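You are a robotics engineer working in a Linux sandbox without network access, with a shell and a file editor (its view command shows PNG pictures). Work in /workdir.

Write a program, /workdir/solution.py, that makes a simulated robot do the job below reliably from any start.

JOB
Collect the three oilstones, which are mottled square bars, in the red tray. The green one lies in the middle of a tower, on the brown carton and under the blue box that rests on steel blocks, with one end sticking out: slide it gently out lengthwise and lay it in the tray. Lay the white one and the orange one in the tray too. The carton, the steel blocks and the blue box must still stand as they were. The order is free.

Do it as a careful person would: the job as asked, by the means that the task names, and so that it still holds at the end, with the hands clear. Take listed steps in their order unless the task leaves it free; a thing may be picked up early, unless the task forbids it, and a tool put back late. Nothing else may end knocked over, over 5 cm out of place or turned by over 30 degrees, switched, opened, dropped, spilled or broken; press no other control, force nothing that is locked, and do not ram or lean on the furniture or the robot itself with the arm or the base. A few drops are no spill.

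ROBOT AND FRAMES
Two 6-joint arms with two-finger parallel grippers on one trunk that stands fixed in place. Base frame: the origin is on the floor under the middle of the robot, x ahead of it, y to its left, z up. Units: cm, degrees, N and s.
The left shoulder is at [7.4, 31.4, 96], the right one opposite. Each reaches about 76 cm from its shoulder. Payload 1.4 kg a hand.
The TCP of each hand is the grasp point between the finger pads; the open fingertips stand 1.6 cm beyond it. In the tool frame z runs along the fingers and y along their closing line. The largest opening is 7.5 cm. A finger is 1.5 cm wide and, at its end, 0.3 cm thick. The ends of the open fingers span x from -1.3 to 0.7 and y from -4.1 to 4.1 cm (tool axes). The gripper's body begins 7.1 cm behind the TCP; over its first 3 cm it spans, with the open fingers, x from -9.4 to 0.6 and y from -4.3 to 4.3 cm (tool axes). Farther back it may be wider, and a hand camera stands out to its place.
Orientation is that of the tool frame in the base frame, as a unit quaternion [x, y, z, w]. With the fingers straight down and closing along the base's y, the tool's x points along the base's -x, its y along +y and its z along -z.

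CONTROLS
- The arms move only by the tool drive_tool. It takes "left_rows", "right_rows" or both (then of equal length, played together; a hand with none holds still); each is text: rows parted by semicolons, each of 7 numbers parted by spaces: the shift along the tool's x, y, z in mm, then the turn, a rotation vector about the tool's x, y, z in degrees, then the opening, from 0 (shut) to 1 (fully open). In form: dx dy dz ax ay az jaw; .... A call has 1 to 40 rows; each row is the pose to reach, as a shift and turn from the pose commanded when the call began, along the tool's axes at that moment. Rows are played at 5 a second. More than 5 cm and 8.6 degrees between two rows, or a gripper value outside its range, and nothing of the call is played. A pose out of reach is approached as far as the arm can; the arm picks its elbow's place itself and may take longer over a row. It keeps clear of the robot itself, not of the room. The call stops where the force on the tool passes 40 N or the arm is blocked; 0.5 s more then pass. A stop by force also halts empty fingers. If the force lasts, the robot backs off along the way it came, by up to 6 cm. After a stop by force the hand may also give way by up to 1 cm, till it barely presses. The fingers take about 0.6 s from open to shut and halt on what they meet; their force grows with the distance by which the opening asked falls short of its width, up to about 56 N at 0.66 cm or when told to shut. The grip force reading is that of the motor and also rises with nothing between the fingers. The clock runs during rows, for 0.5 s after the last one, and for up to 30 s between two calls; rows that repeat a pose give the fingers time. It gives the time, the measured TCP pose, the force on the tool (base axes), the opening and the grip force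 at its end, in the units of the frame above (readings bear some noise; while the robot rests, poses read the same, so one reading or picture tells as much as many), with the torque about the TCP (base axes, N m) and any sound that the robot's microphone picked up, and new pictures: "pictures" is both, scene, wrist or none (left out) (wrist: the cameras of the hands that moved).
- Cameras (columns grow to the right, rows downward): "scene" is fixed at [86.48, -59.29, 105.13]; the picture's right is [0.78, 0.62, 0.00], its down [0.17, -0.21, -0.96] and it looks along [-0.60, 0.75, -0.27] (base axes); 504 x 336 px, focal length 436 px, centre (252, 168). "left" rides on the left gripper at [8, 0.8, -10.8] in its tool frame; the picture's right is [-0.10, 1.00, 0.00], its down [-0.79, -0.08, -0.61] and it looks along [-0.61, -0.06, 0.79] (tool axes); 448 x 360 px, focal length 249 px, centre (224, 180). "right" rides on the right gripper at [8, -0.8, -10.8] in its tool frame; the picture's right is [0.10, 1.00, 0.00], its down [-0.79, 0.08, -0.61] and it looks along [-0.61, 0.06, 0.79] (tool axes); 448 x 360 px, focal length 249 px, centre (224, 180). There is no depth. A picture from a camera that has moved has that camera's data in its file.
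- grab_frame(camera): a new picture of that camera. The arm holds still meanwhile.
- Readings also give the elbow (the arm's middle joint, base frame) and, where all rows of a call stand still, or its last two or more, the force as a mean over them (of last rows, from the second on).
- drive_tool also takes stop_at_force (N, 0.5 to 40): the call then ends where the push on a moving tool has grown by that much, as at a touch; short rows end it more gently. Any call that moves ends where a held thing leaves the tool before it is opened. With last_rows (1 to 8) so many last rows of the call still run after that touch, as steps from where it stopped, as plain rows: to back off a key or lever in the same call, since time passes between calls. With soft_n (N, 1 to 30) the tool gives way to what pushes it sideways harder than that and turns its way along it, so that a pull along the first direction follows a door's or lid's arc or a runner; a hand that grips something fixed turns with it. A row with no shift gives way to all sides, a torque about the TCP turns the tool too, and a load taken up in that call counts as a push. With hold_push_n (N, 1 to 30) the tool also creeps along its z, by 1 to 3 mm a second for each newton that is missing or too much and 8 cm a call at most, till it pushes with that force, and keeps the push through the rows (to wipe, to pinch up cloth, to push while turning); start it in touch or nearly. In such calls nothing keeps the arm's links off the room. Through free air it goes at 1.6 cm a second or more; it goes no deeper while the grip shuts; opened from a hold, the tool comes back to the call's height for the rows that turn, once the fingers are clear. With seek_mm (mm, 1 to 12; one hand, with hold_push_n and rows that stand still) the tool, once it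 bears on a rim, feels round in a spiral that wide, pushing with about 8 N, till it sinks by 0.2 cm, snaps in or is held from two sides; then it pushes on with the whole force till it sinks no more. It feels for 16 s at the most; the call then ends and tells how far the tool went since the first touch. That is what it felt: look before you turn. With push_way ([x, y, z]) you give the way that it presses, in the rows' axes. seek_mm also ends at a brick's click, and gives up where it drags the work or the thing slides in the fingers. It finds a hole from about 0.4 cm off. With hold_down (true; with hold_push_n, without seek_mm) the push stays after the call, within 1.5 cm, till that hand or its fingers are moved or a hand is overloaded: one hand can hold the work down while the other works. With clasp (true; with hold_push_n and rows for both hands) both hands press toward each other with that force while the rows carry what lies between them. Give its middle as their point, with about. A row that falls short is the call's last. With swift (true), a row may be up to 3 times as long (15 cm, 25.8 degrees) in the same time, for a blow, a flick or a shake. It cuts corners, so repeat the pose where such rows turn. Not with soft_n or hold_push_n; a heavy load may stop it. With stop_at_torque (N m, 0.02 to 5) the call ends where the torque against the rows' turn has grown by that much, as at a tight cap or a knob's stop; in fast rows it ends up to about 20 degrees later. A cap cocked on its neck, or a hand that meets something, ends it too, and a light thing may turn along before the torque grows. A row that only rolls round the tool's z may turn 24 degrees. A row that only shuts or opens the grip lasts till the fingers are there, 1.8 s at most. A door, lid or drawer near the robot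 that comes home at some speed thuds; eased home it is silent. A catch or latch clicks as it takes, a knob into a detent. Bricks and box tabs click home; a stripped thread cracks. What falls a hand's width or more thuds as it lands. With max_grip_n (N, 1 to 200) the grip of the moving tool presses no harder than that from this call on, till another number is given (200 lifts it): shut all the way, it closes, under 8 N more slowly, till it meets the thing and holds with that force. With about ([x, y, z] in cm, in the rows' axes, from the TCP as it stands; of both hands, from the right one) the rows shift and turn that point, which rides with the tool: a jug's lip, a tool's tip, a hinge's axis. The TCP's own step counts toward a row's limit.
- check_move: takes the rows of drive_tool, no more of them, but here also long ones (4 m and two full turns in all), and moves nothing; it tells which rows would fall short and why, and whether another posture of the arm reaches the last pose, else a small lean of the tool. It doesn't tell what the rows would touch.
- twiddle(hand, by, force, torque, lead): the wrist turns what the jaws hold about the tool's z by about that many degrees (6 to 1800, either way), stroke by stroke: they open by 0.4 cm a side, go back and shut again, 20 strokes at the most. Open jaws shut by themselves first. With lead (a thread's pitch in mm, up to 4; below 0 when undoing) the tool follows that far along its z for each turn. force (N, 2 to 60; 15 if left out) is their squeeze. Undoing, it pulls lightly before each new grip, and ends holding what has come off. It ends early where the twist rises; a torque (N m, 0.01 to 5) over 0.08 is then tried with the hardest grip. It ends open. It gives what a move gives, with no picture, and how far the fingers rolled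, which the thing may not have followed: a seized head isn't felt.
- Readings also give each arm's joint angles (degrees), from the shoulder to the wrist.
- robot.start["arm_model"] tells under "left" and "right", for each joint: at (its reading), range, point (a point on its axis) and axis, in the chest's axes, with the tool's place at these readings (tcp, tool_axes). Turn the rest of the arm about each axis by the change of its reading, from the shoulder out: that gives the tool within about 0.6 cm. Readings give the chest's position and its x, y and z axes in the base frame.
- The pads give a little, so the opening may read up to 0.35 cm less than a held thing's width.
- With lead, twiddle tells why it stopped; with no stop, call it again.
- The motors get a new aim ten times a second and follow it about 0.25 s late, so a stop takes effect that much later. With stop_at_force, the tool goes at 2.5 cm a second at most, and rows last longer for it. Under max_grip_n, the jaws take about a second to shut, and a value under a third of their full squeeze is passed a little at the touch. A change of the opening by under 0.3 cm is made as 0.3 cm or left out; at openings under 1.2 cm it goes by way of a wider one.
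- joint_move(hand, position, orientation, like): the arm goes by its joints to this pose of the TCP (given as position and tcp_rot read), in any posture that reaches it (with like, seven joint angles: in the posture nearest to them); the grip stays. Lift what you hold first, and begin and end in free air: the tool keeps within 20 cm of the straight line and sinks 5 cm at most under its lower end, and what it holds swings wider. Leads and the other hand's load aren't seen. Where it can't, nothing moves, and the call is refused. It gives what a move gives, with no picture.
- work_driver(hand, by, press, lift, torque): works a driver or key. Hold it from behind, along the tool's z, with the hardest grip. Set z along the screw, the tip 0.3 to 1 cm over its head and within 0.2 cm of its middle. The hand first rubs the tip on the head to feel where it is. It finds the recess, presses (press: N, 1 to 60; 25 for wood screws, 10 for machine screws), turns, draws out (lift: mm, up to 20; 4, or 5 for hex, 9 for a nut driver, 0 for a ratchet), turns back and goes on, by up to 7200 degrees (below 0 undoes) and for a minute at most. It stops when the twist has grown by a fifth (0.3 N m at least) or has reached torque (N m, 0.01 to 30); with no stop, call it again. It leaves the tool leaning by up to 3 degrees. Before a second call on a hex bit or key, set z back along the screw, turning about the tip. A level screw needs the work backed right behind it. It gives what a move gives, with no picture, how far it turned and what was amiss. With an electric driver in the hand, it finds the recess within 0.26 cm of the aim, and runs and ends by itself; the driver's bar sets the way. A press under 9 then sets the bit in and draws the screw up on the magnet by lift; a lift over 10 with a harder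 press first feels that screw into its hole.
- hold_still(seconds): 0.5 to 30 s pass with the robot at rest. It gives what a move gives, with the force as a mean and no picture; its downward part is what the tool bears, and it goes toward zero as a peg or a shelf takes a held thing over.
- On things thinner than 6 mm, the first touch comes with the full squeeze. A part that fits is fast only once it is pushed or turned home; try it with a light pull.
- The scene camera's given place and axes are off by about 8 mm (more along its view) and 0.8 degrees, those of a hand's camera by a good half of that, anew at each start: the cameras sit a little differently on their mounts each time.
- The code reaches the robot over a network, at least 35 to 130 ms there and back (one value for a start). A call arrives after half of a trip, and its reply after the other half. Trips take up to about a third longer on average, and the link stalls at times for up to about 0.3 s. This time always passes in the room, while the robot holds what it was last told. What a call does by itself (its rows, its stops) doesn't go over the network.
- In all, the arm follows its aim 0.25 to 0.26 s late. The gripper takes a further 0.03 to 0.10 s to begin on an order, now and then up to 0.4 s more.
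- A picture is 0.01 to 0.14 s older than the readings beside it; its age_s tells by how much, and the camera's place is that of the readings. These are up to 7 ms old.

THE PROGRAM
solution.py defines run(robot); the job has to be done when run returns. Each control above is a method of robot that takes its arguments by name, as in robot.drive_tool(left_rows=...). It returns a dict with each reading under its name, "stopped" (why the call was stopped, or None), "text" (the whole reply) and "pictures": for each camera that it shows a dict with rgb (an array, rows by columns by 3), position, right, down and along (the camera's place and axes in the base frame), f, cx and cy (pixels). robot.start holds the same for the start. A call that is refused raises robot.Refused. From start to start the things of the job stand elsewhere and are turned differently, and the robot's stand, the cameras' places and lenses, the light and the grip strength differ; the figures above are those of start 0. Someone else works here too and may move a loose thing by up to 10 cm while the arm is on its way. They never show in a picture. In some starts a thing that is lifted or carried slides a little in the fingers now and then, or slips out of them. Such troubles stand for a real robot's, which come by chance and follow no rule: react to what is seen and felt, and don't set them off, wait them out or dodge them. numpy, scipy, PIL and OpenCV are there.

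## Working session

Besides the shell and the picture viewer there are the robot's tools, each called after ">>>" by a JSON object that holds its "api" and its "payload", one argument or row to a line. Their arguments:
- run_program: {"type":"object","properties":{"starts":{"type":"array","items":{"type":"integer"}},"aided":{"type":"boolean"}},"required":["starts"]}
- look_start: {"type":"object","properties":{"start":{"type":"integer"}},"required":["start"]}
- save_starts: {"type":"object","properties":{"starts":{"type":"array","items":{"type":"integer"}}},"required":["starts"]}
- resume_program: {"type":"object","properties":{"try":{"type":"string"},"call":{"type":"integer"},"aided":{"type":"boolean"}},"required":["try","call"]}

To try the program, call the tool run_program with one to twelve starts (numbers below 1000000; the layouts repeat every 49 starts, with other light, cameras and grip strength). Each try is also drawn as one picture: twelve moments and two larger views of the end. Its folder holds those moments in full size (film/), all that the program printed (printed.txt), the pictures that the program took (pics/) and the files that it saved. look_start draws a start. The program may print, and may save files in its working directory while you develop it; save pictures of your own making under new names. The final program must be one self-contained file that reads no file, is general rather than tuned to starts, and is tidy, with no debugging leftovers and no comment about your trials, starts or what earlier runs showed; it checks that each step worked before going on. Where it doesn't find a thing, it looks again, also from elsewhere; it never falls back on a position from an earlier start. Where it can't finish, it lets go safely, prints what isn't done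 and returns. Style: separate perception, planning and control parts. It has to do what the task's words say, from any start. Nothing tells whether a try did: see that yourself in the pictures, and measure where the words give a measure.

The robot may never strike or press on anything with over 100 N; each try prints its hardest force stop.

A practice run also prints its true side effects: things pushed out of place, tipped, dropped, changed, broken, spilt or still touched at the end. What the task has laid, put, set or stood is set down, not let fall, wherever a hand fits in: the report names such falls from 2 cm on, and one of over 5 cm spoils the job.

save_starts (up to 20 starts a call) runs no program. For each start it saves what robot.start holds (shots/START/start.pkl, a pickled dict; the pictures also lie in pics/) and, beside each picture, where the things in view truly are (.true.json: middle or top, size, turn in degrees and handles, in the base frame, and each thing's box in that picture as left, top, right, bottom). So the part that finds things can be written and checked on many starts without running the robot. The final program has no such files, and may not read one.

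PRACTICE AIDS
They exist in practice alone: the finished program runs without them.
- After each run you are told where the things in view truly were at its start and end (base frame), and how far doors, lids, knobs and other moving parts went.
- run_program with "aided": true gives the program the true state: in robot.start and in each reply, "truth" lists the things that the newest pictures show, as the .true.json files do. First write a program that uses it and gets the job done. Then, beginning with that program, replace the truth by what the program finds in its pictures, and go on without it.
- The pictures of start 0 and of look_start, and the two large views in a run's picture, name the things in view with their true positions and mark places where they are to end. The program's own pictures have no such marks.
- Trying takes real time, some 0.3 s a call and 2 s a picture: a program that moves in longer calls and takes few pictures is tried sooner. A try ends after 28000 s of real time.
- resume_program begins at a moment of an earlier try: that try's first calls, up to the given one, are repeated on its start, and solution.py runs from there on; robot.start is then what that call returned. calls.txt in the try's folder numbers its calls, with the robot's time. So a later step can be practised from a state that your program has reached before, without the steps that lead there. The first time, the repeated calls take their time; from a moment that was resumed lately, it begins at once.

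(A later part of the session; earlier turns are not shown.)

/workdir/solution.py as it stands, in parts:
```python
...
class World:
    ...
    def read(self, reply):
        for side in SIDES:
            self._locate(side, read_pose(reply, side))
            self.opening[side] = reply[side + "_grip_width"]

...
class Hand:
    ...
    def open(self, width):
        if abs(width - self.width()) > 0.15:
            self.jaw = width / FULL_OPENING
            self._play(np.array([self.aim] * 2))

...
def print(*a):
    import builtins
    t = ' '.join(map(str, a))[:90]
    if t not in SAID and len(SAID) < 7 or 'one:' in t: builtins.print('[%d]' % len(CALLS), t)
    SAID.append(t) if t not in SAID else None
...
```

>>> {"api": "run_program", "payload": {
  "starts": [32,130,113,114,115,116,117,119,120,121,122,123],
  "aided": true
}}

```text
start 32: the program ran to its end; ended at 253 s after 141 calls; force stops 0; side effects: none; picture: runs/025_start32/film.png
truly, at the start (base frame, cm): oilstone middle [55.8, 20.9, 82.2], turned -90.0 degrees; reject tray top [59.5, -3.3, 71.5], turned -29.0 degrees; oilstone middle [38.0, 8.5, 72.2], turned -66.0 degrees; oilstone middle [46.5, -30.3, 72.2], turned -178.0 degrees; spares box middle [50.8, 27.0, 88.0], turned -90.0 degrees; steel block blank middle [50.8, 27.0, 84.0], turned -90.0 degrees; steel block blank middle [50.8, 27.0, 82.0], turned -90.0 degrees; steel block blank middle [59.8, 27.0, 84.0], turned -90.0 degrees; steel block blank middle [59.8, 27.0, 82.0], turned -90.0 degrees; carton middle [55.3, 25.0, 76.0], turned -85.0 degrees
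truly, at the end (base frame, cm): reject tray top [59.5, -3.3, 71.5], turned -29.0 degrees; oilstone middle [54.3, -0.4, 72.7], turned -119.0 degrees; spares box middle [50.8, 27.0, 88.0], turned -90.0 degrees; steel block blank middle [50.8, 27.0, 84.0], turned -90.0 degrees; steel block blank middle [50.8, 27.0, 82.0], turned -90.0 degrees; steel block blank middle [59.8, 27.0, 84.0], turned -90.0 degrees; carton middle [55.3, 25.0, 76.0], turned -85.0 degrees; steel block blank middle [59.8, 27.0, 82.0], turned -90.0 degrees
[18] the first loose stone is not where it was
[141] Done: the three stones lie in the tray.

start 130: the program ran to its end; ended at 384 s after 186 calls; force stops 0; side effects: none; picture: runs/025_start130/film.png
truly, at the start (base frame, cm): oilstone middle [55.8, 20.9, 82.2], turned -90.0 degrees; reject tray top [59.5, -3.3, 71.5], turned -29.0 degrees; oilstone middle [38.0, 8.5, 72.2], turned -66.0 degrees; oilstone middle [46.5, -30.3, 72.2], turned -178.0 degrees; spares box middle [50.8, 27.0, 88.0], turned -90.0 degrees; steel block blank middle [50.8, 27.0, 84.0], turned -90.0 degrees; steel block blank middle [50.8, 27.0, 82.0], turned -90.0 degrees; steel block blank middle [59.8, 27.0, 84.0], turned -90.0 degrees; steel block blank middle [59.8, 27.0, 82.0], turned -90.0 degrees; carton middle [55.3, 25.0, 76.0], turned -85.0 degrees; reject tray middle [59.5, -3.3, 72.2], turned -29.0 degrees
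truly, at the end (base frame, cm): oilstone middle [63.8, -5.7, 72.7], turned 46.0 degrees; reject tray top [59.5, -3.3, 71.5], turned -29.0 degrees; oilstone middle [54.4, -0.7, 72.7], turned -120.0 degrees; oilstone middle [58.6, -3.0, 72.7], turned -119.0 degrees; spares box middle [50.8, 27.0, 88.0], turned -90.0 degrees; steel block blank middle [50.8, 27.0, 84.0], turned -90.0 degrees; steel block blank middle [50.8, 27.0, 82.0], turned -90.0 degrees; steel block blank middle [59.8, 27.0, 84.0], turned -90.0 degrees; carton middle [55.3, 25.0, 76.0], turned -85.0 degrees; steel block blank middle [59.8, 27.0, 82.0], turned -90.0 degrees
[59] the right hand was stopped: stopped in row 6 (right hand): the held thing left the tool; t
[81] the right hand was stopped: stopped in row 5 (right hand): the held thing left the tool; t
[186] Done: the three stones lie in the tray.

start 113: the program ran to its end; ended at 309 s after 160 calls; force stops 0; side effects: none; picture: runs/025_start113/film.png
truly, at the start (base frame, cm): oilstone middle [55.6, 20.9, 82.2], turned -90.0 degrees; reject tray top [59.6, -6.4, 71.5], turned 74.0 degrees; oilstone middle [41.7, 1.8, 72.2], turned 0.0 degrees; oilstone middle [56.6, -28.8, 72.2], turned -141.0 degrees; spares box middle [50.6, 27.0, 88.0], turned -90.0 degrees; steel block blank middle [50.6, 27.0, 84.0], turned -90.0 degrees; steel block blank middle [50.6, 27.0, 82.0], turned -90.0 degrees; steel block blank middle [59.6, 27.0, 84.0], turned -90.0 degrees; steel block blank middle [59.6, 27.0, 82.0], turned -90.0 degrees; carton middle [55.1, 25.0, 76.0], turned -85.0 degrees; reject tray middle [59.6, -6.4, 72.2], turned 74.0 degrees
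truly, at the end (base frame, cm): oilstone middle [61.2, -1.7, 72.7], turned 147.0 degrees; reject tray top [59.6, -6.4, 71.5], turned 74.0 degrees; oilstone middle [57.8, -12.3, 72.7], turned -15.0 degrees; oilstone middle [59.3, -7.0, 72.7], turned 164.0 degrees; spares box middle [50.6, 27.0, 88.0], turned -90.0 degrees; steel block blank middle [50.6, 27.0, 84.0], turned -90.0 degrees; steel block blank middle [50.6, 27.0, 82.0], turned -90.0 degrees; steel block blank middle [59.6, 27.0, 84.0], turned -90.0 degrees; steel block blank middle [59.6, 27.0, 82.0], turned -90.0 degrees; carton middle [55.1, 25.0, 76.0], turned -85.0 degrees
[20] the first loose stone is not where it was
[160] Done: the three stones lie in the tray.

start 114: the program ran to its end; ended at 342 s after 163 calls; force stops 0; side effects: none; picture: runs/025_start114/film.png
truly, at the start (base frame, cm): oilstone middle [57.5, 32.4, 82.2], turned -90.0 degrees; reject tray top [46.5, -3.0, 71.5], turned 96.0 degrees; oilstone middle [46.2, 16.9, 72.2], turned -31.0 degrees; oilstone middle [45.8, -24.7, 72.2], turned -2.0 degrees; spares box middle [52.5, 38.5, 88.0], turned -90.0 degrees; reject tray middle [46.5, -3.0, 72.2], turned 96.0 degrees; steel block blank middle [52.5, 38.5, 82.0], turned -90.0 degrees; carton middle [57.0, 36.5, 76.0], turned -85.0 degrees; steel block blank middle [61.5, 38.5, 84.0], turned -90.0 degrees; steel block blank middle [61.5, 38.5, 82.0], turned -90.0 degrees
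truly, at the end (base frame, cm): oilstone middle [46.6, -3.0, 72.7], turned -158.0 degrees; reject tray top [46.5, -3.0, 71.5], turned 96.0 degrees; oilstone middle [45.9, 2.8, 72.7], turned 6.0 degrees; oilstone middle [47.1, -8.8, 72.7], turned 6.0 degrees; spares box middle [52.4, 38.6, 88.0], turned -90.0 degrees; steel block blank middle [52.4, 38.6, 82.0], turned -90.0 degrees; steel block blank middle [61.4, 38.6, 84.0], turned -90.0 degrees; carton middle [57.0, 36.5, 76.0], turned -85.0 degrees; steel block blank middle [61.4, 38.6, 82.0], turned -90.0 degrees
[21] the first loose stone is not to be seen
[44] the left hand was stopped: stopped in row 6 (left hand): the held thing left the tool; the
[111] the green stone is not to be seen
[163] Done: the three stones lie in the tray.

start 115: the program ran to its end; ended at 287 s after 149 calls; force stops 0; side effects: none; picture: runs/025_start115/film.png
truly, at the start (base frame, cm): oilstone middle [60.2, 25.9, 82.2], turned -90.0 degrees; reject tray top [65.2, -16.4, 71.5], turned -114.0 degrees; oilstone middle [45.2, 13.0, 72.2], turned 143.0 degrees; oilstone middle [44.5, -24.4, 72.2], turned -88.0 degrees; spares box middle [55.2, 32.0, 88.0], turned -90.0 degrees; steel block blank middle [55.2, 32.0, 84.0], turned -90.0 degrees; steel block blank middle [55.2, 32.0, 82.0], turned -90.0 degrees; steel block blank middle [64.2, 32.0, 84.0], turned -90.0 degrees; carton middle [59.7, 30.0, 76.0], turned -85.0 degrees; steel block blank middle [64.2, 32.0, 82.0], turned -90.0 degrees; reject tray middle [65.2, -16.4, 72.2], turned -114.0 degrees
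truly, at the end (base frame, cm): oilstone middle [67.6, -11.7, 72.7], turned 142.0 degrees; reject tray top [65.2, -16.5, 71.5], turned -113.0 degrees; oilstone middle [63.5, -22.1, 72.7], turned 157.0 degrees; oilstone middle [65.7, -17.3, 72.7], turned 157.0 degrees; spares box middle [55.2, 32.0, 88.0], turned -90.0 degrees; steel block blank middle [55.2, 32.0, 84.0], turned -90.0 degrees; steel block blank middle [55.2, 32.0, 82.0], turned -90.0 degrees; steel block blank middle [64.2, 32.0, 84.0], turned -90.0 degrees
[38] the right hand was stopped: stopped in row 4 (right hand): the held thing left the tool; t
[149] Done: the three stones lie in the tray.

start 116: the program ran to its end; ended at 245 s after 120 calls; force stops 0; side effects: none; picture: runs/025_start116/film.png
truly, at the start (base frame, cm): oilstone middle [52.5, 34.8, 82.2], turned -90.0 degrees; reject tray top [57.4, 5.6, 71.5], turned 157.0 degrees; oilstone middle [48.8, 20.2, 72.2], turned 177.0 degrees; oilstone middle [53.0, -25.4, 72.2], turned -117.0 degrees; spares box middle [47.5, 40.9, 88.0], turned -90.0 degrees; steel block blank middle [47.5, 40.9, 82.0], turned -90.0 degrees; steel block blank middle [56.5, 40.9, 84.0], turned -90.0 degrees; steel block blank middle [56.5, 40.9, 82.0], turned -90.0 degrees; carton middle [52.0, 38.9, 76.0], turned -85.0 degrees; reject tray middle [57.4, 5.6, 72.2], turned 157.0 degrees
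truly, at the end (base frame, cm): oilstone middle [57.2, 10.0, 72.7], turned 157.0 degrees; reject tray top [57.4, 5.5, 71.5], turned 157.0 degrees; oilstone middle [56.8, 5.6, 72.7], turned 157.0 degrees; oilstone middle [53.9, 1.9, 72.7], turned 157.0 degrees; spares box middle [47.5, 41.0, 88.0], turned -90.0 degrees; steel block blank middle [47.5, 40.9, 82.0], turned -90.0 degrees; steel block blank middle [56.5, 40.9, 84.0], turned -90.0 degrees; carton middle [52.0, 38.9, 76.0], turned -85.0 degrees; steel block blank middle [56.5, 40.9, 82.0], turned -90.0 degrees
[120] Done: the three stones lie in the tray.

start 117: the program ran to its end; ended at 272 s after 138 calls; force stops 0; side effects: none; picture: runs/025_start117/film.png
truly, at the start (base frame, cm): oilstone middle [58.1, 25.9, 82.2], turned -90.0 degrees; reject tray top [58.6, 0.8, 71.5], turned 96.0 degrees; oilstone middle [40.0, -0.8, 72.2], turned 176.0 degrees; oilstone middle [49.7, -24.6, 72.2], turned -52.0 degrees; spares box middle [53.1, 32.0, 88.0], turned -90.0 degrees; steel block blank middle [53.1, 32.0, 82.0], turned -90.0 degrees; steel block blank middle [62.1, 32.0, 84.0], turned -90.0 degrees; carton middle [57.6, 30.0, 76.0], turned -85.0 degrees; steel block blank middle [62.1, 32.0, 82.0], turned -90.0 degrees; reject tray middle [58.6, 0.8, 72.2], turned 96.0 degrees
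truly, at the end (base frame, cm): oilstone middle [58.5, 6.0, 72.7], turned 6.0 degrees; reject tray top [59.7, 1.4, 71.5], turned 95.0 degrees; oilstone middle [60.3, -4.7, 72.7], turned -174.0 degrees; oilstone middle [60.1, 0.6, 72.7], turned 5.0 degrees; spares box middle [53.1, 32.0, 88.0], turned -90.0 degrees; steel block blank middle [53.1, 32.0, 82.0], turned -90.0 degrees; steel block blank middle [62.1, 32.0, 84.0], turned -90.0 degrees; carton middle [57.6, 30.0, 76.0], turned -85.0 degrees; steel block blank middle [62.1, 32.0, 82.0], turned -90.0 degrees
[100] the right hand was stopped: stopped in row 4 (right hand): the held thing left the tool; t
[138] Done: the three stones lie in the tray.

start 119: the program ran to its end; ended at 222 s after 108 calls; force stops 0; side effects: none; picture: runs/025_start119/film.png
truly, at the start (base frame, cm): oilstone middle [52.5, 36.7, 82.2], turned -90.0 degrees; reject tray top [54.2, 0.8, 71.5], turned 69.0 degrees; oilstone middle [52.2, 27.3, 72.2], turned 169.0 degrees; oilstone middle [40.3, -17.0, 72.2], turned 25.0 degrees; spares box middle [47.5, 42.8, 88.0], turned -90.0 degrees; steel block blank middle [47.5, 42.8, 84.0], turned -90.0 degrees; steel block blank middle [47.5, 42.8, 82.0], turned -90.0 degrees; reject tray middle [54.2, 0.8, 72.2], turned 69.0 degrees; carton middle [52.0, 40.8, 76.0], turned -85.0 degrees; steel block blank middle [56.5, 42.8, 84.0], turned -90.0 degrees; steel block blank middle [56.5, 42.8, 82.0], turned -90.0 degrees
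truly, at the end (base frame, cm): oilstone middle [54.5, 1.6, 72.7], turned 159.0 degrees; reject tray top [54.2, 0.8, 71.5], turned 69.0 degrees; oilstone middle [56.6, 6.2, 72.7], turned 159.0 degrees; oilstone middle [52.2, -4.7, 72.7], turned -20.0 degrees; spares box middle [47.5, 42.8, 88.0], turned -90.0 degrees; steel block blank middle [47.5, 42.8, 84.0], turned -90.0 degrees; steel block blank middle [47.5, 42.8, 82.0], turned -90.0 degrees; steel block blank middle [56.5, 42.8, 84.0], turned -90.0 degrees; carton middle [52.0, 40.8, 76.0], turned -85.0 degrees; steel block blank middle [56.5, 42.8, 82.0], turned -90.0 degrees
[108] Done: the three stones lie in the tray.

start 120: the program ran to its end; ended at 324 s after 165 calls; force stops 0; side effects: none; picture: runs/025_start120/film.png
truly, at the start (base frame, cm): oilstone middle [71.8, 20.9, 82.2], turned -90.0 degrees; reject tray top [71.7, -1.2, 71.5], turned -89.0 degrees; oilstone middle [55.4, 11.5, 72.2], turned 136.0 degrees; oilstone middle [57.7, -36.2, 72.2], turned 114.0 degrees; spares box middle [66.8, 27.0, 88.0], turned -90.0 degrees; steel block blank middle [66.8, 27.0, 84.0], turned -90.0 degrees; steel block blank middle [66.8, 27.0, 82.0], turned -90.0 degrees
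truly, at the end (base frame, cm): oilstone middle [71.7, 3.6, 72.7], turned 166.0 degrees; reject tray top [71.7, -1.2, 71.5], turned -89.0 degrees; oilstone middle [71.9, -1.4, 72.7], turned 167.0 degrees; oilstone middle [72.4, -6.9, 72.7], turned -179.0 degrees; spares box middle [66.8, 27.0, 88.0], turned -90.0 degrees
[165] Done: the three stones lie in the tray.

start 121: the program ran to its end; ended at 236 s after 120 calls; force stops 0; side effects: none; picture: runs/025_start121/film.png
truly, at the start (base frame, cm): oilstone middle [57.5, 16.9, 82.2], turned -90.0 degrees; reject tray top [49.8, -18.3, 71.5], turned -88.0 degrees; oilstone middle [54.0, 2.1, 72.2], turned 110.0 degrees; oilstone middle [54.7, -36.9, 72.2], turned -13.0 degrees; spares box middle [52.5, 23.0, 88.0], turned -90.0 degrees; reject tray middle [49.8, -18.3, 72.2], turned -88.0 degrees; steel block blank middle [52.5, 23.0, 84.0], turned -90.0 degrees; steel block blank middle [52.5, 23.0, 82.0], turned -90.0 degrees; steel block blank middle [61.5, 23.0, 84.0], turned -90.0 degrees; steel block blank middle [61.5, 23.0, 82.0], turned -90.0 degrees; carton middle [57.0, 21.0, 76.0], turned -85.0 degrees
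truly, at the end (base frame, cm): oilstone middle [46.1, -19.2, 72.7], turned 92.0 degrees; reject tray top [49.8, -18.3, 71.5], turned -88.0 degrees; oilstone middle [54.7, -17.2, 72.7], turned 92.0 degrees; oilstone middle [50.5, -19.2, 72.7], turned 92.0 degrees; spares box middle [52.5, 23.0, 88.0], turned -90.0 degrees; steel block blank middle [52.5, 23.0, 84.0], turned -90.0 degrees; steel block blank middle [52.5, 23.0, 82.0], turned -90.0 degrees
[120] Done: the three stones lie in the tray.

start 122: the program ran to its end; ended at 278 s after 127 calls; force stops 0; side effects: none; picture: runs/025_start122/film.png
truly, at the start (base frame, cm): oilstone middle [57.5, 37.3, 82.2], turned -90.0 degrees; reject tray top [47.6, 10.4, 71.5], turned -180.0 degrees; oilstone middle [53.8, 26.5, 72.2], turned -145.0 degrees; oilstone middle [53.6, -9.9, 72.2], turned 9.0 degrees; spares box middle [52.5, 43.4, 88.0], turned -90.0 degrees; reject tray middle [47.6, 10.4, 72.2], turned -180.0 degrees; steel block blank middle [52.5, 43.4, 84.0], turned -90.0 degrees; steel block blank middle [52.5, 43.4, 82.0], turned -90.0 degrees; carton middle [57.0, 41.4, 76.0], turned -85.0 degrees; steel block blank middle [61.5, 43.4, 84.0], turned -90.0 degrees; steel block blank middle [61.5, 43.4, 82.0], turned -90.0 degrees
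truly, at the end (base frame, cm): oilstone middle [48.5, 10.2, 72.7], turned -91.0 degrees; reject tray top [47.6, 10.4, 71.5], turned -180.0 degrees; oilstone middle [53.5, 10.1, 72.7], turned 91.0 degrees; oilstone middle [41.0, 10.3, 72.7], turned 91.0 degrees; spares box middle [52.5, 43.5, 88.0], turned -90.0 degrees; steel block blank middle [52.5, 43.5, 84.0], turned -90.0 degrees; steel block blank middle [52.5, 43.4, 82.0], turned -90.0 degrees; carton middle [57.0, 41.4, 76.0], turned -85.0 degrees; steel block blank middle [61.5, 43.5, 84.0], turned -90.0 degrees; steel block blank middle [61.5, 43.5, 82.0], turned -90.0 degrees
[44] the second loose stone is not where it was
[94] the left hand was stopped: stopped in row 4 (left hand): the held thing left the tool; the
[127] Done: the three stones lie in the tray.

start 123: the program ran to its end; ended at 247 s after 117 calls; force stops 0; side effects: none; picture: runs/025_start123/film.png
truly, at the start (base frame, cm): oilstone middle [52.5, 16.5, 82.2], turned -90.0 degrees; reject tray top [44.8, -14.2, 71.5], turned 12.0 degrees; oilstone middle [50.2, 0.5, 72.2], turned 170.0 degrees; oilstone middle [49.9, -30.5, 72.2], turned 156.0 degrees; spares box middle [47.5, 22.6, 88.0], turned -90.0 degrees; steel block blank middle [47.5, 22.6, 84.0], turned -90.0 degrees; reject tray middle [44.8, -14.2, 72.2], turned 12.0 degrees; steel block blank middle [47.5, 22.6, 82.0], turned -90.0 degrees; steel block blank middle [56.5, 22.6, 84.0], turned -90.0 degrees; steel block blank middle [56.5, 22.6, 82.0], turned -90.0 degrees; carton middle [52.0, 20.6, 76.0], turned -85.0 degrees
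truly, at the end (base frame, cm): oilstone middle [49.0, -13.3, 72.7], turned -78.0 degrees; reject tray top [44.8, -14.2, 71.5], turned 12.0 degrees; oilstone middle [39.1, -15.7, 72.7], turned 101.0 degrees; oilstone middle [43.6, -14.4, 72.7], turned -78.0 degrees; spares box middle [47.5, 22.6, 88.0], turned -90.0 degrees; steel block blank middle [47.5, 22.6, 84.0], turned -90.0 degrees; steel block blank middle [47.5, 22.6, 82.0], turned -90.0 degrees; steel block blank middle [56.5, 22.6, 84.0], turned -90.0 degrees; steel block blank middle [56.5, 22.6, 82.0], turned -90.0 degrees; carton middle [52.0, 20.6, 76.0], turned -85.0 degrees
[117] Done: the three stones lie in the tray.
```

```bash
cd /workdir && cat mk.sh && ./mk.sh final && wc -l solution.py src/* && python3 -m pyflakes solution.py 2>&1 | head; awk 'length>100' solution.py | wc -l; grep -n "open(\|pickle\|np.load\|truth" solution.py | head
```

```text
#!/bin/sh
cd /workdir; if [ "$1" = final ]; then cat src/*.py > solution.py; else cat src/*.py dev/rec.py > solution.py; fi; python3 -c "import solution"
  2022 solution.py
   163 src/a_geometry.py
   888 src/b_perception.py
   497 src/c_planning.py
   140 src/d_control.py
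   334 src/e_job.py
  4044 total
python3.13: No module named pyflakes
0
1675:    def open(self, width):
1685:                    self.open(width)
1736:        hand.open(min(opening, hand.width()))
1742:        hand.open(opening)
1916:        hand.open(RELEASE_OPENING + 2 * roll)
1943:            hand.open(4.4)
```

```bash
cd /workdir && python3 - <<'E'
for l in [26,30,22,10,44,28,45,13,7,23,17,4]:
    print(l, [l+49*k for k in range(5,8)])
E
python3 - <<'E'
import ast,re
src=open('/workdir/solution.py').read()
t=ast.parse(src)
names=set()
for n in ast.walk(t):
    if isinstance(n,(ast.FunctionDef,ast.ClassDef)): names.add(n.name)
for n in t.body:
    if isinstance(n,ast.Assign):
        for x in ast.walk(n.targets[0]):
            if isinstance(x,ast.Name): names.add(x.id)
    if isinstance(n,(ast.Import,ast.ImportFrom)):
        for a in n.names: names.add((a.asname or a.name).split('.')[0])
print([n for n in names if len(re.findall(r'\b'+n+r'\b',src))<2])
E
```

```text
26 [271, 320, 369]
30 [275, 324, 373]
22 [267, 316, 365]
10 [255, 304, 353]
44 [289, 338, 387]
28 [273, 322, 371]
45 [290, 339, 388]
13 [258, 307, 356]
7 [252, 301, 350]
23 [268, 317, 366]
17 [262, 311, 360]
4 [249, 298, 347]
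['run']
```

>>> {"api": "run_program", "payload": {
  "starts": [271,275,267,255,289,273,290,258,252,268,262,249]
}}

```text
start 271: the program ran to its end; ended at 269 s after 148 calls; force stops 0; side effects: none; picture: runs/026_start271/film.png
truly, at the start (base frame, cm): oilstone middle [76.6, 25.9, 82.2], turned -90.0 degrees; reject tray top [70.0, -8.5, 71.5], turned -10.0 degrees; oilstone middle [77.2, 14.2, 72.2], turned -161.0 degrees; oilstone middle [64.2, -34.0, 72.2], turned -86.0 degrees; spares box middle [71.6, 32.0, 88.0], turned -90.0 degrees; reject tray middle [70.0, -8.5, 72.2], turned -10.0 degrees; steel block blank middle [71.6, 32.0, 84.0], turned -90.0 degrees; steel block blank middle [71.6, 32.0, 82.0], turned -90.0 degrees
truly, at the end (base frame, cm): oilstone middle [67.6, -12.1, 72.7], turned 171.0 degrees; reject tray top [70.0, -8.5, 71.5], turned -9.0 degrees; oilstone middle [69.0, -4.0, 72.7], turned 170.0 degrees; oilstone middle [69.1, -8.4, 72.7], turned -10.0 degrees; spares box middle [71.6, 32.0, 88.0], turned -90.0 degrees
Done: the three stones lie in the tray.

start 275: the program ran to its end; ended at 347 s after 180 calls; force stops 0; side effects: none; picture: runs/026_start275/film.png
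truly, at the start (base frame, cm): oilstone middle [72.8, 20.9, 82.2], turned -90.0 degrees; reject tray top [68.5, -12.4, 71.5], turned 70.0 degrees; oilstone middle [52.0, 5.5, 72.2], turned -101.0 degrees; oilstone middle [74.1, -35.3, 72.2], turned -8.0 degrees; spares box middle [67.8, 27.0, 88.0], turned -90.0 degrees
truly, at the end (base frame, cm): oilstone middle [66.8, -17.2, 72.7], turned -4.0 degrees; reject tray top [68.5, -12.4, 71.5], turned 70.0 degrees; oilstone middle [71.3, -7.4, 72.7], turned 176.0 degrees; oilstone middle [69.8, -11.6, 72.7], turned -5.0 degrees; spares box middle [67.8, 27.0, 88.0], turned -90.0 degrees
the right hand was stopped: stopped in row 11 (right hand): the held thing left the tool; the commanded pose is now the measured one
Done: the three stones lie in the tray.

start 267: the program ran to its end; ended at 523 s after 244 calls; force stops 0; side effects: none; picture: runs/026_start267/film.png
truly, at the start (base frame, cm): oilstone middle [71.8, 20.9, 82.2], turned -90.0 degrees; reject tray top [71.7, -1.2, 71.5], turned -89.0 degrees; oilstone middle [55.4, 11.5, 72.2], turned 136.0 degrees; oilstone middle [57.7, -36.2, 72.2], turned 114.0 degrees; spares box middle [66.8, 27.0, 88.0], turned -90.0 degrees; steel block blank middle [66.8, 27.0, 84.0], turned -90.0 degrees; steel block blank middle [66.8, 27.0, 82.0], turned -90.0 degrees
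truly, at the end (base frame, cm): oilstone middle [73.3, -6.8, 72.7], turned 2.0 degrees; reject tray top [71.7, -1.2, 71.5], turned -89.0 degrees; oilstone middle [72.4, 4.3, 72.7], turned -179.0 degrees; oilstone middle [72.3, -2.8, 72.7], turned -179.0 degrees; spares box middle [66.8, 27.0, 88.0], turned -90.0 degrees
the first loose stone is not to be seen
the left hand was stopped: stopped in row 5 (left hand): the held thing left the tool; the commanded pose is now the measured one
the right hand was stopped: stopped in row 5 (right hand): the held thing left the tool; the commanded pose is now the measured one
the green stone is not to be seen
Done: the three stones lie in the tray.

start 255: the program ran to its end; ended at 258 s after 136 calls; force stops 0; side effects: none; picture: runs/026_start255/film.png
truly, at the start (base frame, cm): oilstone middle [64.1, 30.9, 82.2], turned -90.0 degrees; reject tray top [72.0, -0.9, 71.5], turned 87.0 degrees; oilstone middle [48.1, 13.7, 72.2], turned -137.0 degrees; oilstone middle [56.6, -15.6, 72.2], turned 90.0 degrees; spares box middle [59.1, 37.0, 88.0], turned -90.0 degrees; steel block blank middle [59.1, 37.0, 84.0], turned -90.0 degrees; steel block blank middle [59.1, 37.0, 82.0], turned -90.0 degrees
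truly, at the end (base frame, cm): oilstone middle [72.8, 4.9, 72.7], turned 177.0 degrees; reject tray top [72.0, -0.9, 71.5], turned 87.0 degrees; oilstone middle [71.9, -2.0, 72.7], turned 178.0 degrees; oilstone middle [71.6, -7.0, 72.7], turned -4.0 degrees; spares box middle [59.1, 37.0, 88.0], turned -90.0 degrees; steel block blank middle [59.1, 37.0, 84.0], turned -90.0 degrees; steel block blank middle [59.1, 37.0, 82.0], turned -90.0 degrees
Done: the three stones lie in the tray.

start 289: the program ran to its end; ended at 295 s after 149 calls; force stops 0; side effects: none; picture: runs/026_start289/film.png
truly, at the start (base frame, cm): oilstone middle [65.9, 30.9, 82.2], turned -90.0 degrees; reject tray top [59.3, -3.3, 71.5], turned 95.0 degrees; oilstone middle [69.1, 16.8, 72.2], turned 78.0 degrees; oilstone middle [52.5, -25.9, 72.2], turned -78.0 degrees; spares box middle [60.9, 37.0, 88.0], turned -90.0 degrees; reject tray middle [59.3, -3.3, 72.2], turned 95.0 degrees; steel block blank middle [60.9, 37.0, 82.0], turned -90.0 degrees; carton middle [65.4, 35.0, 76.0], turned -85.0 degrees; steel block blank middle [69.9, 37.0, 84.0], turned -90.0 degrees; steel block blank middle [69.9, 37.0, 82.0], turned -90.0 degrees
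truly, at the end (base frame, cm): oilstone middle [59.5, -3.5, 72.7], turned -174.0 degrees; reject tray top [59.3, -3.3, 71.5], turned 95.0 degrees; oilstone middle [58.8, 2.6, 72.7], turned 5.0 degrees; oilstone middle [59.9, -9.1, 72.7], turned 6.0 degrees; spares box middle [60.9, 37.0, 88.0], turned -90.0 degrees; steel block blank middle [60.9, 37.0, 82.0], turned -90.0 degrees
Done: the three stones lie in the tray.

start 273: the program ran to its end; ended at 226 s after 108 calls; force stops 0; side effects: none; picture: runs/026_start273/film.png
truly, at the start (base frame, cm): oilstone middle [71.4, 30.9, 82.2], turned -90.0 degrees; reject tray top [56.0, -0.8, 71.5], turned -81.0 degrees; oilstone middle [67.0, 15.7, 72.2], turned 6.0 degrees; oilstone middle [56.1, -21.7, 72.2], turned 139.0 degrees; spares box middle [66.4, 37.0, 88.0], turned -90.0 degrees; steel block blank middle [66.4, 37.0, 84.0], turned -90.0 degrees; reject tray middle [56.0, -0.8, 72.2], turned -81.0 degrees; steel block blank middle [66.4, 37.0, 82.0], turned -90.0 degrees
truly, at the end (base frame, cm): oilstone middle [56.0, -0.9, 72.7], turned -156.0 degrees; reject tray top [56.0, -0.8, 71.5], turned -81.0 degrees; oilstone middle [54.8, 5.3, 72.7], turned 9.0 degrees; oilstone middle [56.5, -6.9, 72.7], turned -171.0 degrees; spares box middle [66.4, 37.0, 88.0], turned -90.0 degrees
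Done: the three stones lie in the tray.

start 290: the program ran to its end; ended at 306 s after 153 calls; force stops 0; side effects: none; picture: runs/026_start290/film.png
truly, at the start (base frame, cm): oilstone middle [61.5, 25.9, 82.2], turned -90.0 degrees; reject tray top [66.6, -1.0, 71.5], turned 134.0 degrees; oilstone middle [43.2, 17.1, 72.2], turned -11.0 degrees; oilstone middle [58.5, -21.6, 72.2], turned -109.0 degrees; spares box middle [56.5, 32.0, 88.0], turned -90.0 degrees; steel block blank middle [56.5, 32.0, 84.0], turned -90.0 degrees; steel block blank middle [56.5, 32.0, 82.0], turned -90.0 degrees
truly, at the end (base frame, cm): oilstone middle [70.5, -4.5, 72.7], turned -150.0 degrees; reject tray top [66.6, -1.0, 71.5], turned 134.0 degrees; oilstone middle [62.7, 3.4, 72.7], turned 44.0 degrees; oilstone middle [66.2, -0.1, 72.7], turned -136.0 degrees; spares box middle [56.5, 32.0, 88.0], turned -90.0 degrees; steel block blank middle [56.5, 32.0, 84.0], turned -90.0 degrees; steel block blank middle [56.5, 32.0, 82.0], turned -90.0 degrees; steel block blank middle [65.5, 32.0, 84.0], turned -90.0 degrees; carton middle [61.0, 30.0, 76.0], turned -85.0 degrees; steel block blank middle [65.5, 32.0, 82.0], turned -90.0 degrees
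the first loose stone is not where it was
Done: the three stones lie in the tray.

start 258: the program ran to its end; ended at 281 s after 148 calls; force stops 0; side effects: none; picture: runs/026_start258/film.png
truly, at the start (base frame, cm): oilstone middle [67.1, 30.9, 82.2], turned -90.0 degrees; reject tray top [69.4, -7.4, 71.5], turned -107.0 degrees; oilstone middle [43.4, 13.5, 72.2], turned 116.0 degrees; oilstone middle [64.3, -32.0, 72.2], turned 170.0 degrees; spares box middle [62.1, 37.0, 88.0], turned -90.0 degrees; steel block blank middle [62.1, 37.0, 84.0], turned -90.0 degrees; steel block blank middle [62.1, 37.0, 82.0], turned -90.0 degrees; reject tray middle [69.4, -7.4, 72.2], turned -107.0 degrees; carton middle [66.6, 35.0, 76.0], turned -85.0 degrees; steel block blank middle [71.1, 37.0, 84.0], turned -90.0 degrees; steel block blank middle [71.1, 37.0, 82.0], turned -90.0 degrees
truly, at the end (base frame, cm): oilstone middle [68.8, -12.0, 72.7], turned -1.0 degrees; reject tray top [69.4, -7.4, 71.5], turned -107.0 degrees; oilstone middle [70.8, -3.0, 72.7], turned -3.0 degrees; oilstone middle [69.7, -7.5, 72.7], turned 179.0 degrees; spares box middle [62.1, 37.0, 88.0], turned -90.0 degrees; steel block blank middle [62.1, 37.0, 84.0], turned -90.0 degrees; steel block blank middle [62.1, 37.0, 82.0], turned -90.0 degrees
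Done: the three stones lie in the tray.

start 252: the program ran to its end; ended at 300 s after 142 calls; force stops 0; side effects: none; picture: runs/026_start252/film.png
truly, at the start (base frame, cm): oilstone middle [62.8, 25.9, 82.2], turned -90.0 degrees; reject tray top [68.1, -4.9, 71.5], turned -16.0 degrees; oilstone middle [47.0, 19.7, 72.2], turned -72.0 degrees; oilstone middle [60.7, -25.1, 72.2], turned -145.0 degrees; spares box middle [57.8, 32.0, 88.0], turned -90.0 degrees; steel block blank middle [57.8, 32.0, 82.0], turned -90.0 degrees; reject tray middle [68.1, -4.9, 72.2], turned -16.0 degrees; steel block blank middle [66.8, 32.0, 84.0], turned -90.0 degrees; carton middle [62.3, 30.0, 76.0], turned -85.0 degrees; steel block blank middle [66.8, 32.0, 82.0], turned -90.0 degrees
truly, at the end (base frame, cm): oilstone middle [66.3, -8.6, 72.7], turned 165.0 degrees; reject tray top [68.1, -4.9, 71.5], turned -16.0 degrees; oilstone middle [67.7, -0.1, 72.7], turned -15.0 degrees; oilstone middle [66.4, -3.9, 72.7], turned 165.0 degrees; spares box middle [57.9, 32.0, 88.0], turned -89.0 degrees; steel block blank middle [57.8, 32.0, 82.0], turned -90.0 degrees
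the green stone is not where it was
Done: the three stones lie in the tray.

start 268: the program ran to its end; ended at 247 s after 122 calls; force stops 0; side effects: none; picture: runs/026_start268/film.png
truly, at the start (base frame, cm): oilstone middle [57.5, 16.9, 82.2], turned -90.0 degrees; reject tray top [49.8, -18.3, 71.5], turned -88.0 degrees; oilstone middle [54.0, 2.1, 72.2], turned 110.0 degrees; oilstone middle [54.7, -36.9, 72.2], turned -13.0 degrees; spares box middle [52.5, 23.0, 88.0], turned -90.0 degrees; steel block blank middle [52.5, 23.0, 84.0], turned -90.0 degrees; steel block blank middle [52.5, 23.0, 82.0], turned -90.0 degrees; reject tray middle [49.8, -18.3, 72.2], turned -88.0 degrees; steel block blank middle [61.5, 23.0, 84.0], turned -90.0 degrees; steel block blank middle [61.5, 23.0, 82.0], turned -90.0 degrees; carton middle [57.0, 21.0, 76.0], turned -85.0 degrees
truly, at the end (base frame, cm): oilstone middle [45.7, -19.1, 72.7], turned 92.0 degrees; reject tray top [49.8, -18.3, 71.5], turned -88.0 degrees; oilstone middle [54.4, -16.9, 72.7], turned 92.0 degrees; oilstone middle [50.4, -19.2, 72.7], turned 91.0 degrees; spares box middle [52.5, 23.0, 88.0], turned -90.0 degrees; steel block blank middle [52.5, 23.0, 84.0], turned -90.0 degrees; steel block blank middle [52.5, 23.0, 82.0], turned -90.0 degrees
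Done: the three stones lie in the tray.

start 262: the program ran to its end; ended at 272 s after 147 calls; force stops 0; side effects: none; picture: runs/026_start262/film.png
truly, at the start (base frame, cm): oilstone middle [60.2, 25.9, 82.2], turned -90.0 degrees; reject tray top [65.2, -16.4, 71.5], turned -114.0 degrees; oilstone middle [45.2, 13.0, 72.2], turned 143.0 degrees; oilstone middle [44.5, -24.4, 72.2], turned -88.0 degrees; spares box middle [55.2, 32.0, 88.0], turned -90.0 degrees; reject tray middle [65.2, -16.4, 72.2], turned -114.0 degrees; steel block blank middle [55.2, 32.0, 82.0], turned -90.0 degrees; steel block blank middle [64.2, 32.0, 84.0], turned -90.0 degrees; carton middle [59.7, 30.0, 76.0], turned -85.0 degrees; steel block blank middle [64.2, 32.0, 82.0], turned -90.0 degrees
truly, at the end (base frame, cm): oilstone middle [67.4, -12.0, 72.7], turned 172.0 degrees; reject tray top [65.2, -16.4, 71.5], turned -114.0 degrees; oilstone middle [63.2, -22.1, 72.7], turned 156.0 degrees; oilstone middle [64.5, -17.5, 72.7], turned 156.0 degrees; spares box middle [55.2, 32.0, 88.0], turned -90.0 degrees; steel block blank middle [55.2, 32.0, 82.0], turned -90.0 degrees; steel block blank middle [64.2, 32.0, 84.0], turned -90.0 degrees; carton middle [59.7, 30.0, 76.0], turned -85.0 degrees
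Done: the three stones lie in the tray.

start 249: the program ran to its end; ended at 265 s after 139 calls; force stops 0; side effects: none; picture: runs/026_start249/film.png
truly, at the start (base frame, cm): oilstone middle [57.5, 25.2, 82.2], turned -90.0 degrees; reject tray top [56.1, -6.2, 71.5], turned -91.0 degrees; oilstone middle [48.2, 13.1, 72.2], turned 99.0 degrees; oilstone middle [55.9, -36.7, 72.2], turned 42.0 degrees; spares box middle [52.5, 31.3, 88.0], turned -90.0 degrees; steel block blank middle [52.5, 31.3, 84.0], turned -90.0 degrees; steel block blank middle [52.5, 31.3, 82.0], turned -90.0 degrees; reject tray middle [56.1, -6.2, 72.2], turned -91.0 degrees; steel block blank middle [61.5, 31.3, 84.0], turned -90.0 degrees; steel block blank middle [61.5, 31.3, 82.0], turned -90.0 degrees; carton middle [57.0, 29.3, 76.0], turned -85.0 degrees
truly, at the end (base frame, cm): oilstone middle [56.0, -6.2, 72.7], turned 179.0 degrees; reject tray top [56.1, -6.2, 71.5], turned -91.0 degrees; oilstone middle [56.4, -0.4, 72.7], turned -1.0 degrees; oilstone middle [55.9, -12.1, 72.7], turned -1.0 degrees; spares box middle [52.5, 31.3, 88.0], turned -90.0 degrees; steel block blank middle [52.5, 31.3, 84.0], turned -90.0 degrees; steel block blank middle [52.5, 31.3, 82.0], turned -90.0 degrees; steel block blank middle [61.5, 31.3, 84.0], turned -90.0 degrees; carton middle [57.0, 29.3, 76.0], turned -85.0 degrees; steel block blank middle [61.5, 31.3, 82.0], turned -90.0 degrees
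Done: the three stones lie in the tray.
```

```bash
cd /workdir && cp solution.py dev/solution_026.py && python3 - <<'E'
import numpy as np
D={271:((70,-8.5,-9),[(67.6,-12.1,171),(69,-4,170),(69.1,-8.4,-10)]),
275:((68.5,-12.4,70),[(66.8,-17.2,-4),(71.3,-7.4,176),(69.8,-11.6,-5)]),
267:((71.7,-1.2,-89),[(73.3,-6.8,2),(72.4,4.3,-179),(72.3,-2.8,-179)]),
255:((72,-.9,87),[(72.8,4.9,177),(71.9,-2,178),(71.6,-7,-4)]),
289:((59.3,-3.3,95),[(59.5,-3.5,-174),(58.8,2.6,5),(59.9,-9.1,6)]),
273:((56,-.8,-81),[(56,-.9,-156),(54.8,5.3,9),(56.5,-6.9,-171)]),
290:((66.6,-1,134),[(70.5,-4.5,-150),(62.7,3.4,44),(66.2,-.1,-136)]),
258:((69.4,-7.4,-107),[(68.8,-12,-1),(70.8,-3,-3),(69.7,-7.5,179)]),
252:((68.1,-4.9,-16),[(66.3,-8.6,165),(67.7,-.1,-15),(66.4,-3.9,165)]),
268:((49.8,-18.3,-88),[(45.7,-19.1,92),(54.4,-16.9,92),(50.4,-19.2,91)]),
262:((65.2,-16.4,-114),[(67.4,-12,172),(63.2,-22.1,156),(64.5,-17.5,156)]),
249:((56.1,-6.2,-91),[(56,-6.2,179),(56.4,-.4,-1),(55.9,-12.1,-1)])}
def R(a): a=np.radians(a); return np.array([[np.cos(a),-np.sin(a)],[np.sin(a),np.cos(a)]])
for s,(t,st) in D.items():
    m=[]
    for x,y,a in st:
        c=np.array([[i*6,j*1.25] for i in(-1,1) for j in(-1,1)])@R(a).T+[x,y]
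        l=(c-t[:2])@R(t[2])
        m.append(round(float(np.min([9.2,7.2]-np.abs(l))),1))
    print(s,'clearance to the inner wall, cm:',m)
E
```

```text
271 clearance to the inner wall, cm: [1.4, 1.5, 2.3]
275 clearance to the inner wall, cm: [1.0, 0.2, 0.1]
267 clearance to the inner wall, cm: [-0.3, 0.4, 0.6]
255 clearance to the inner wall, cm: [0.7, 1.1, 1.1]
289 clearance to the inner wall, cm: [1.0, 1.2, 1.1]
273 clearance to the inner wall, cm: [1.1, 1.0, 0.7]
290 clearance to the inner wall, cm: [0.7, 0.9, 0.9]
258 clearance to the inner wall, cm: [0.3, 1.0, 0.8]
252 clearance to the inner wall, cm: [1.8, 1.3, 1.3]
268 clearance to the inner wall, cm: [1.8, 1.3, 2.3]
262 clearance to the inner wall, cm: [0.9, 0.7, 1.0]
249 clearance to the inner wall, cm: [1.1, 1.0, 1.1]
```

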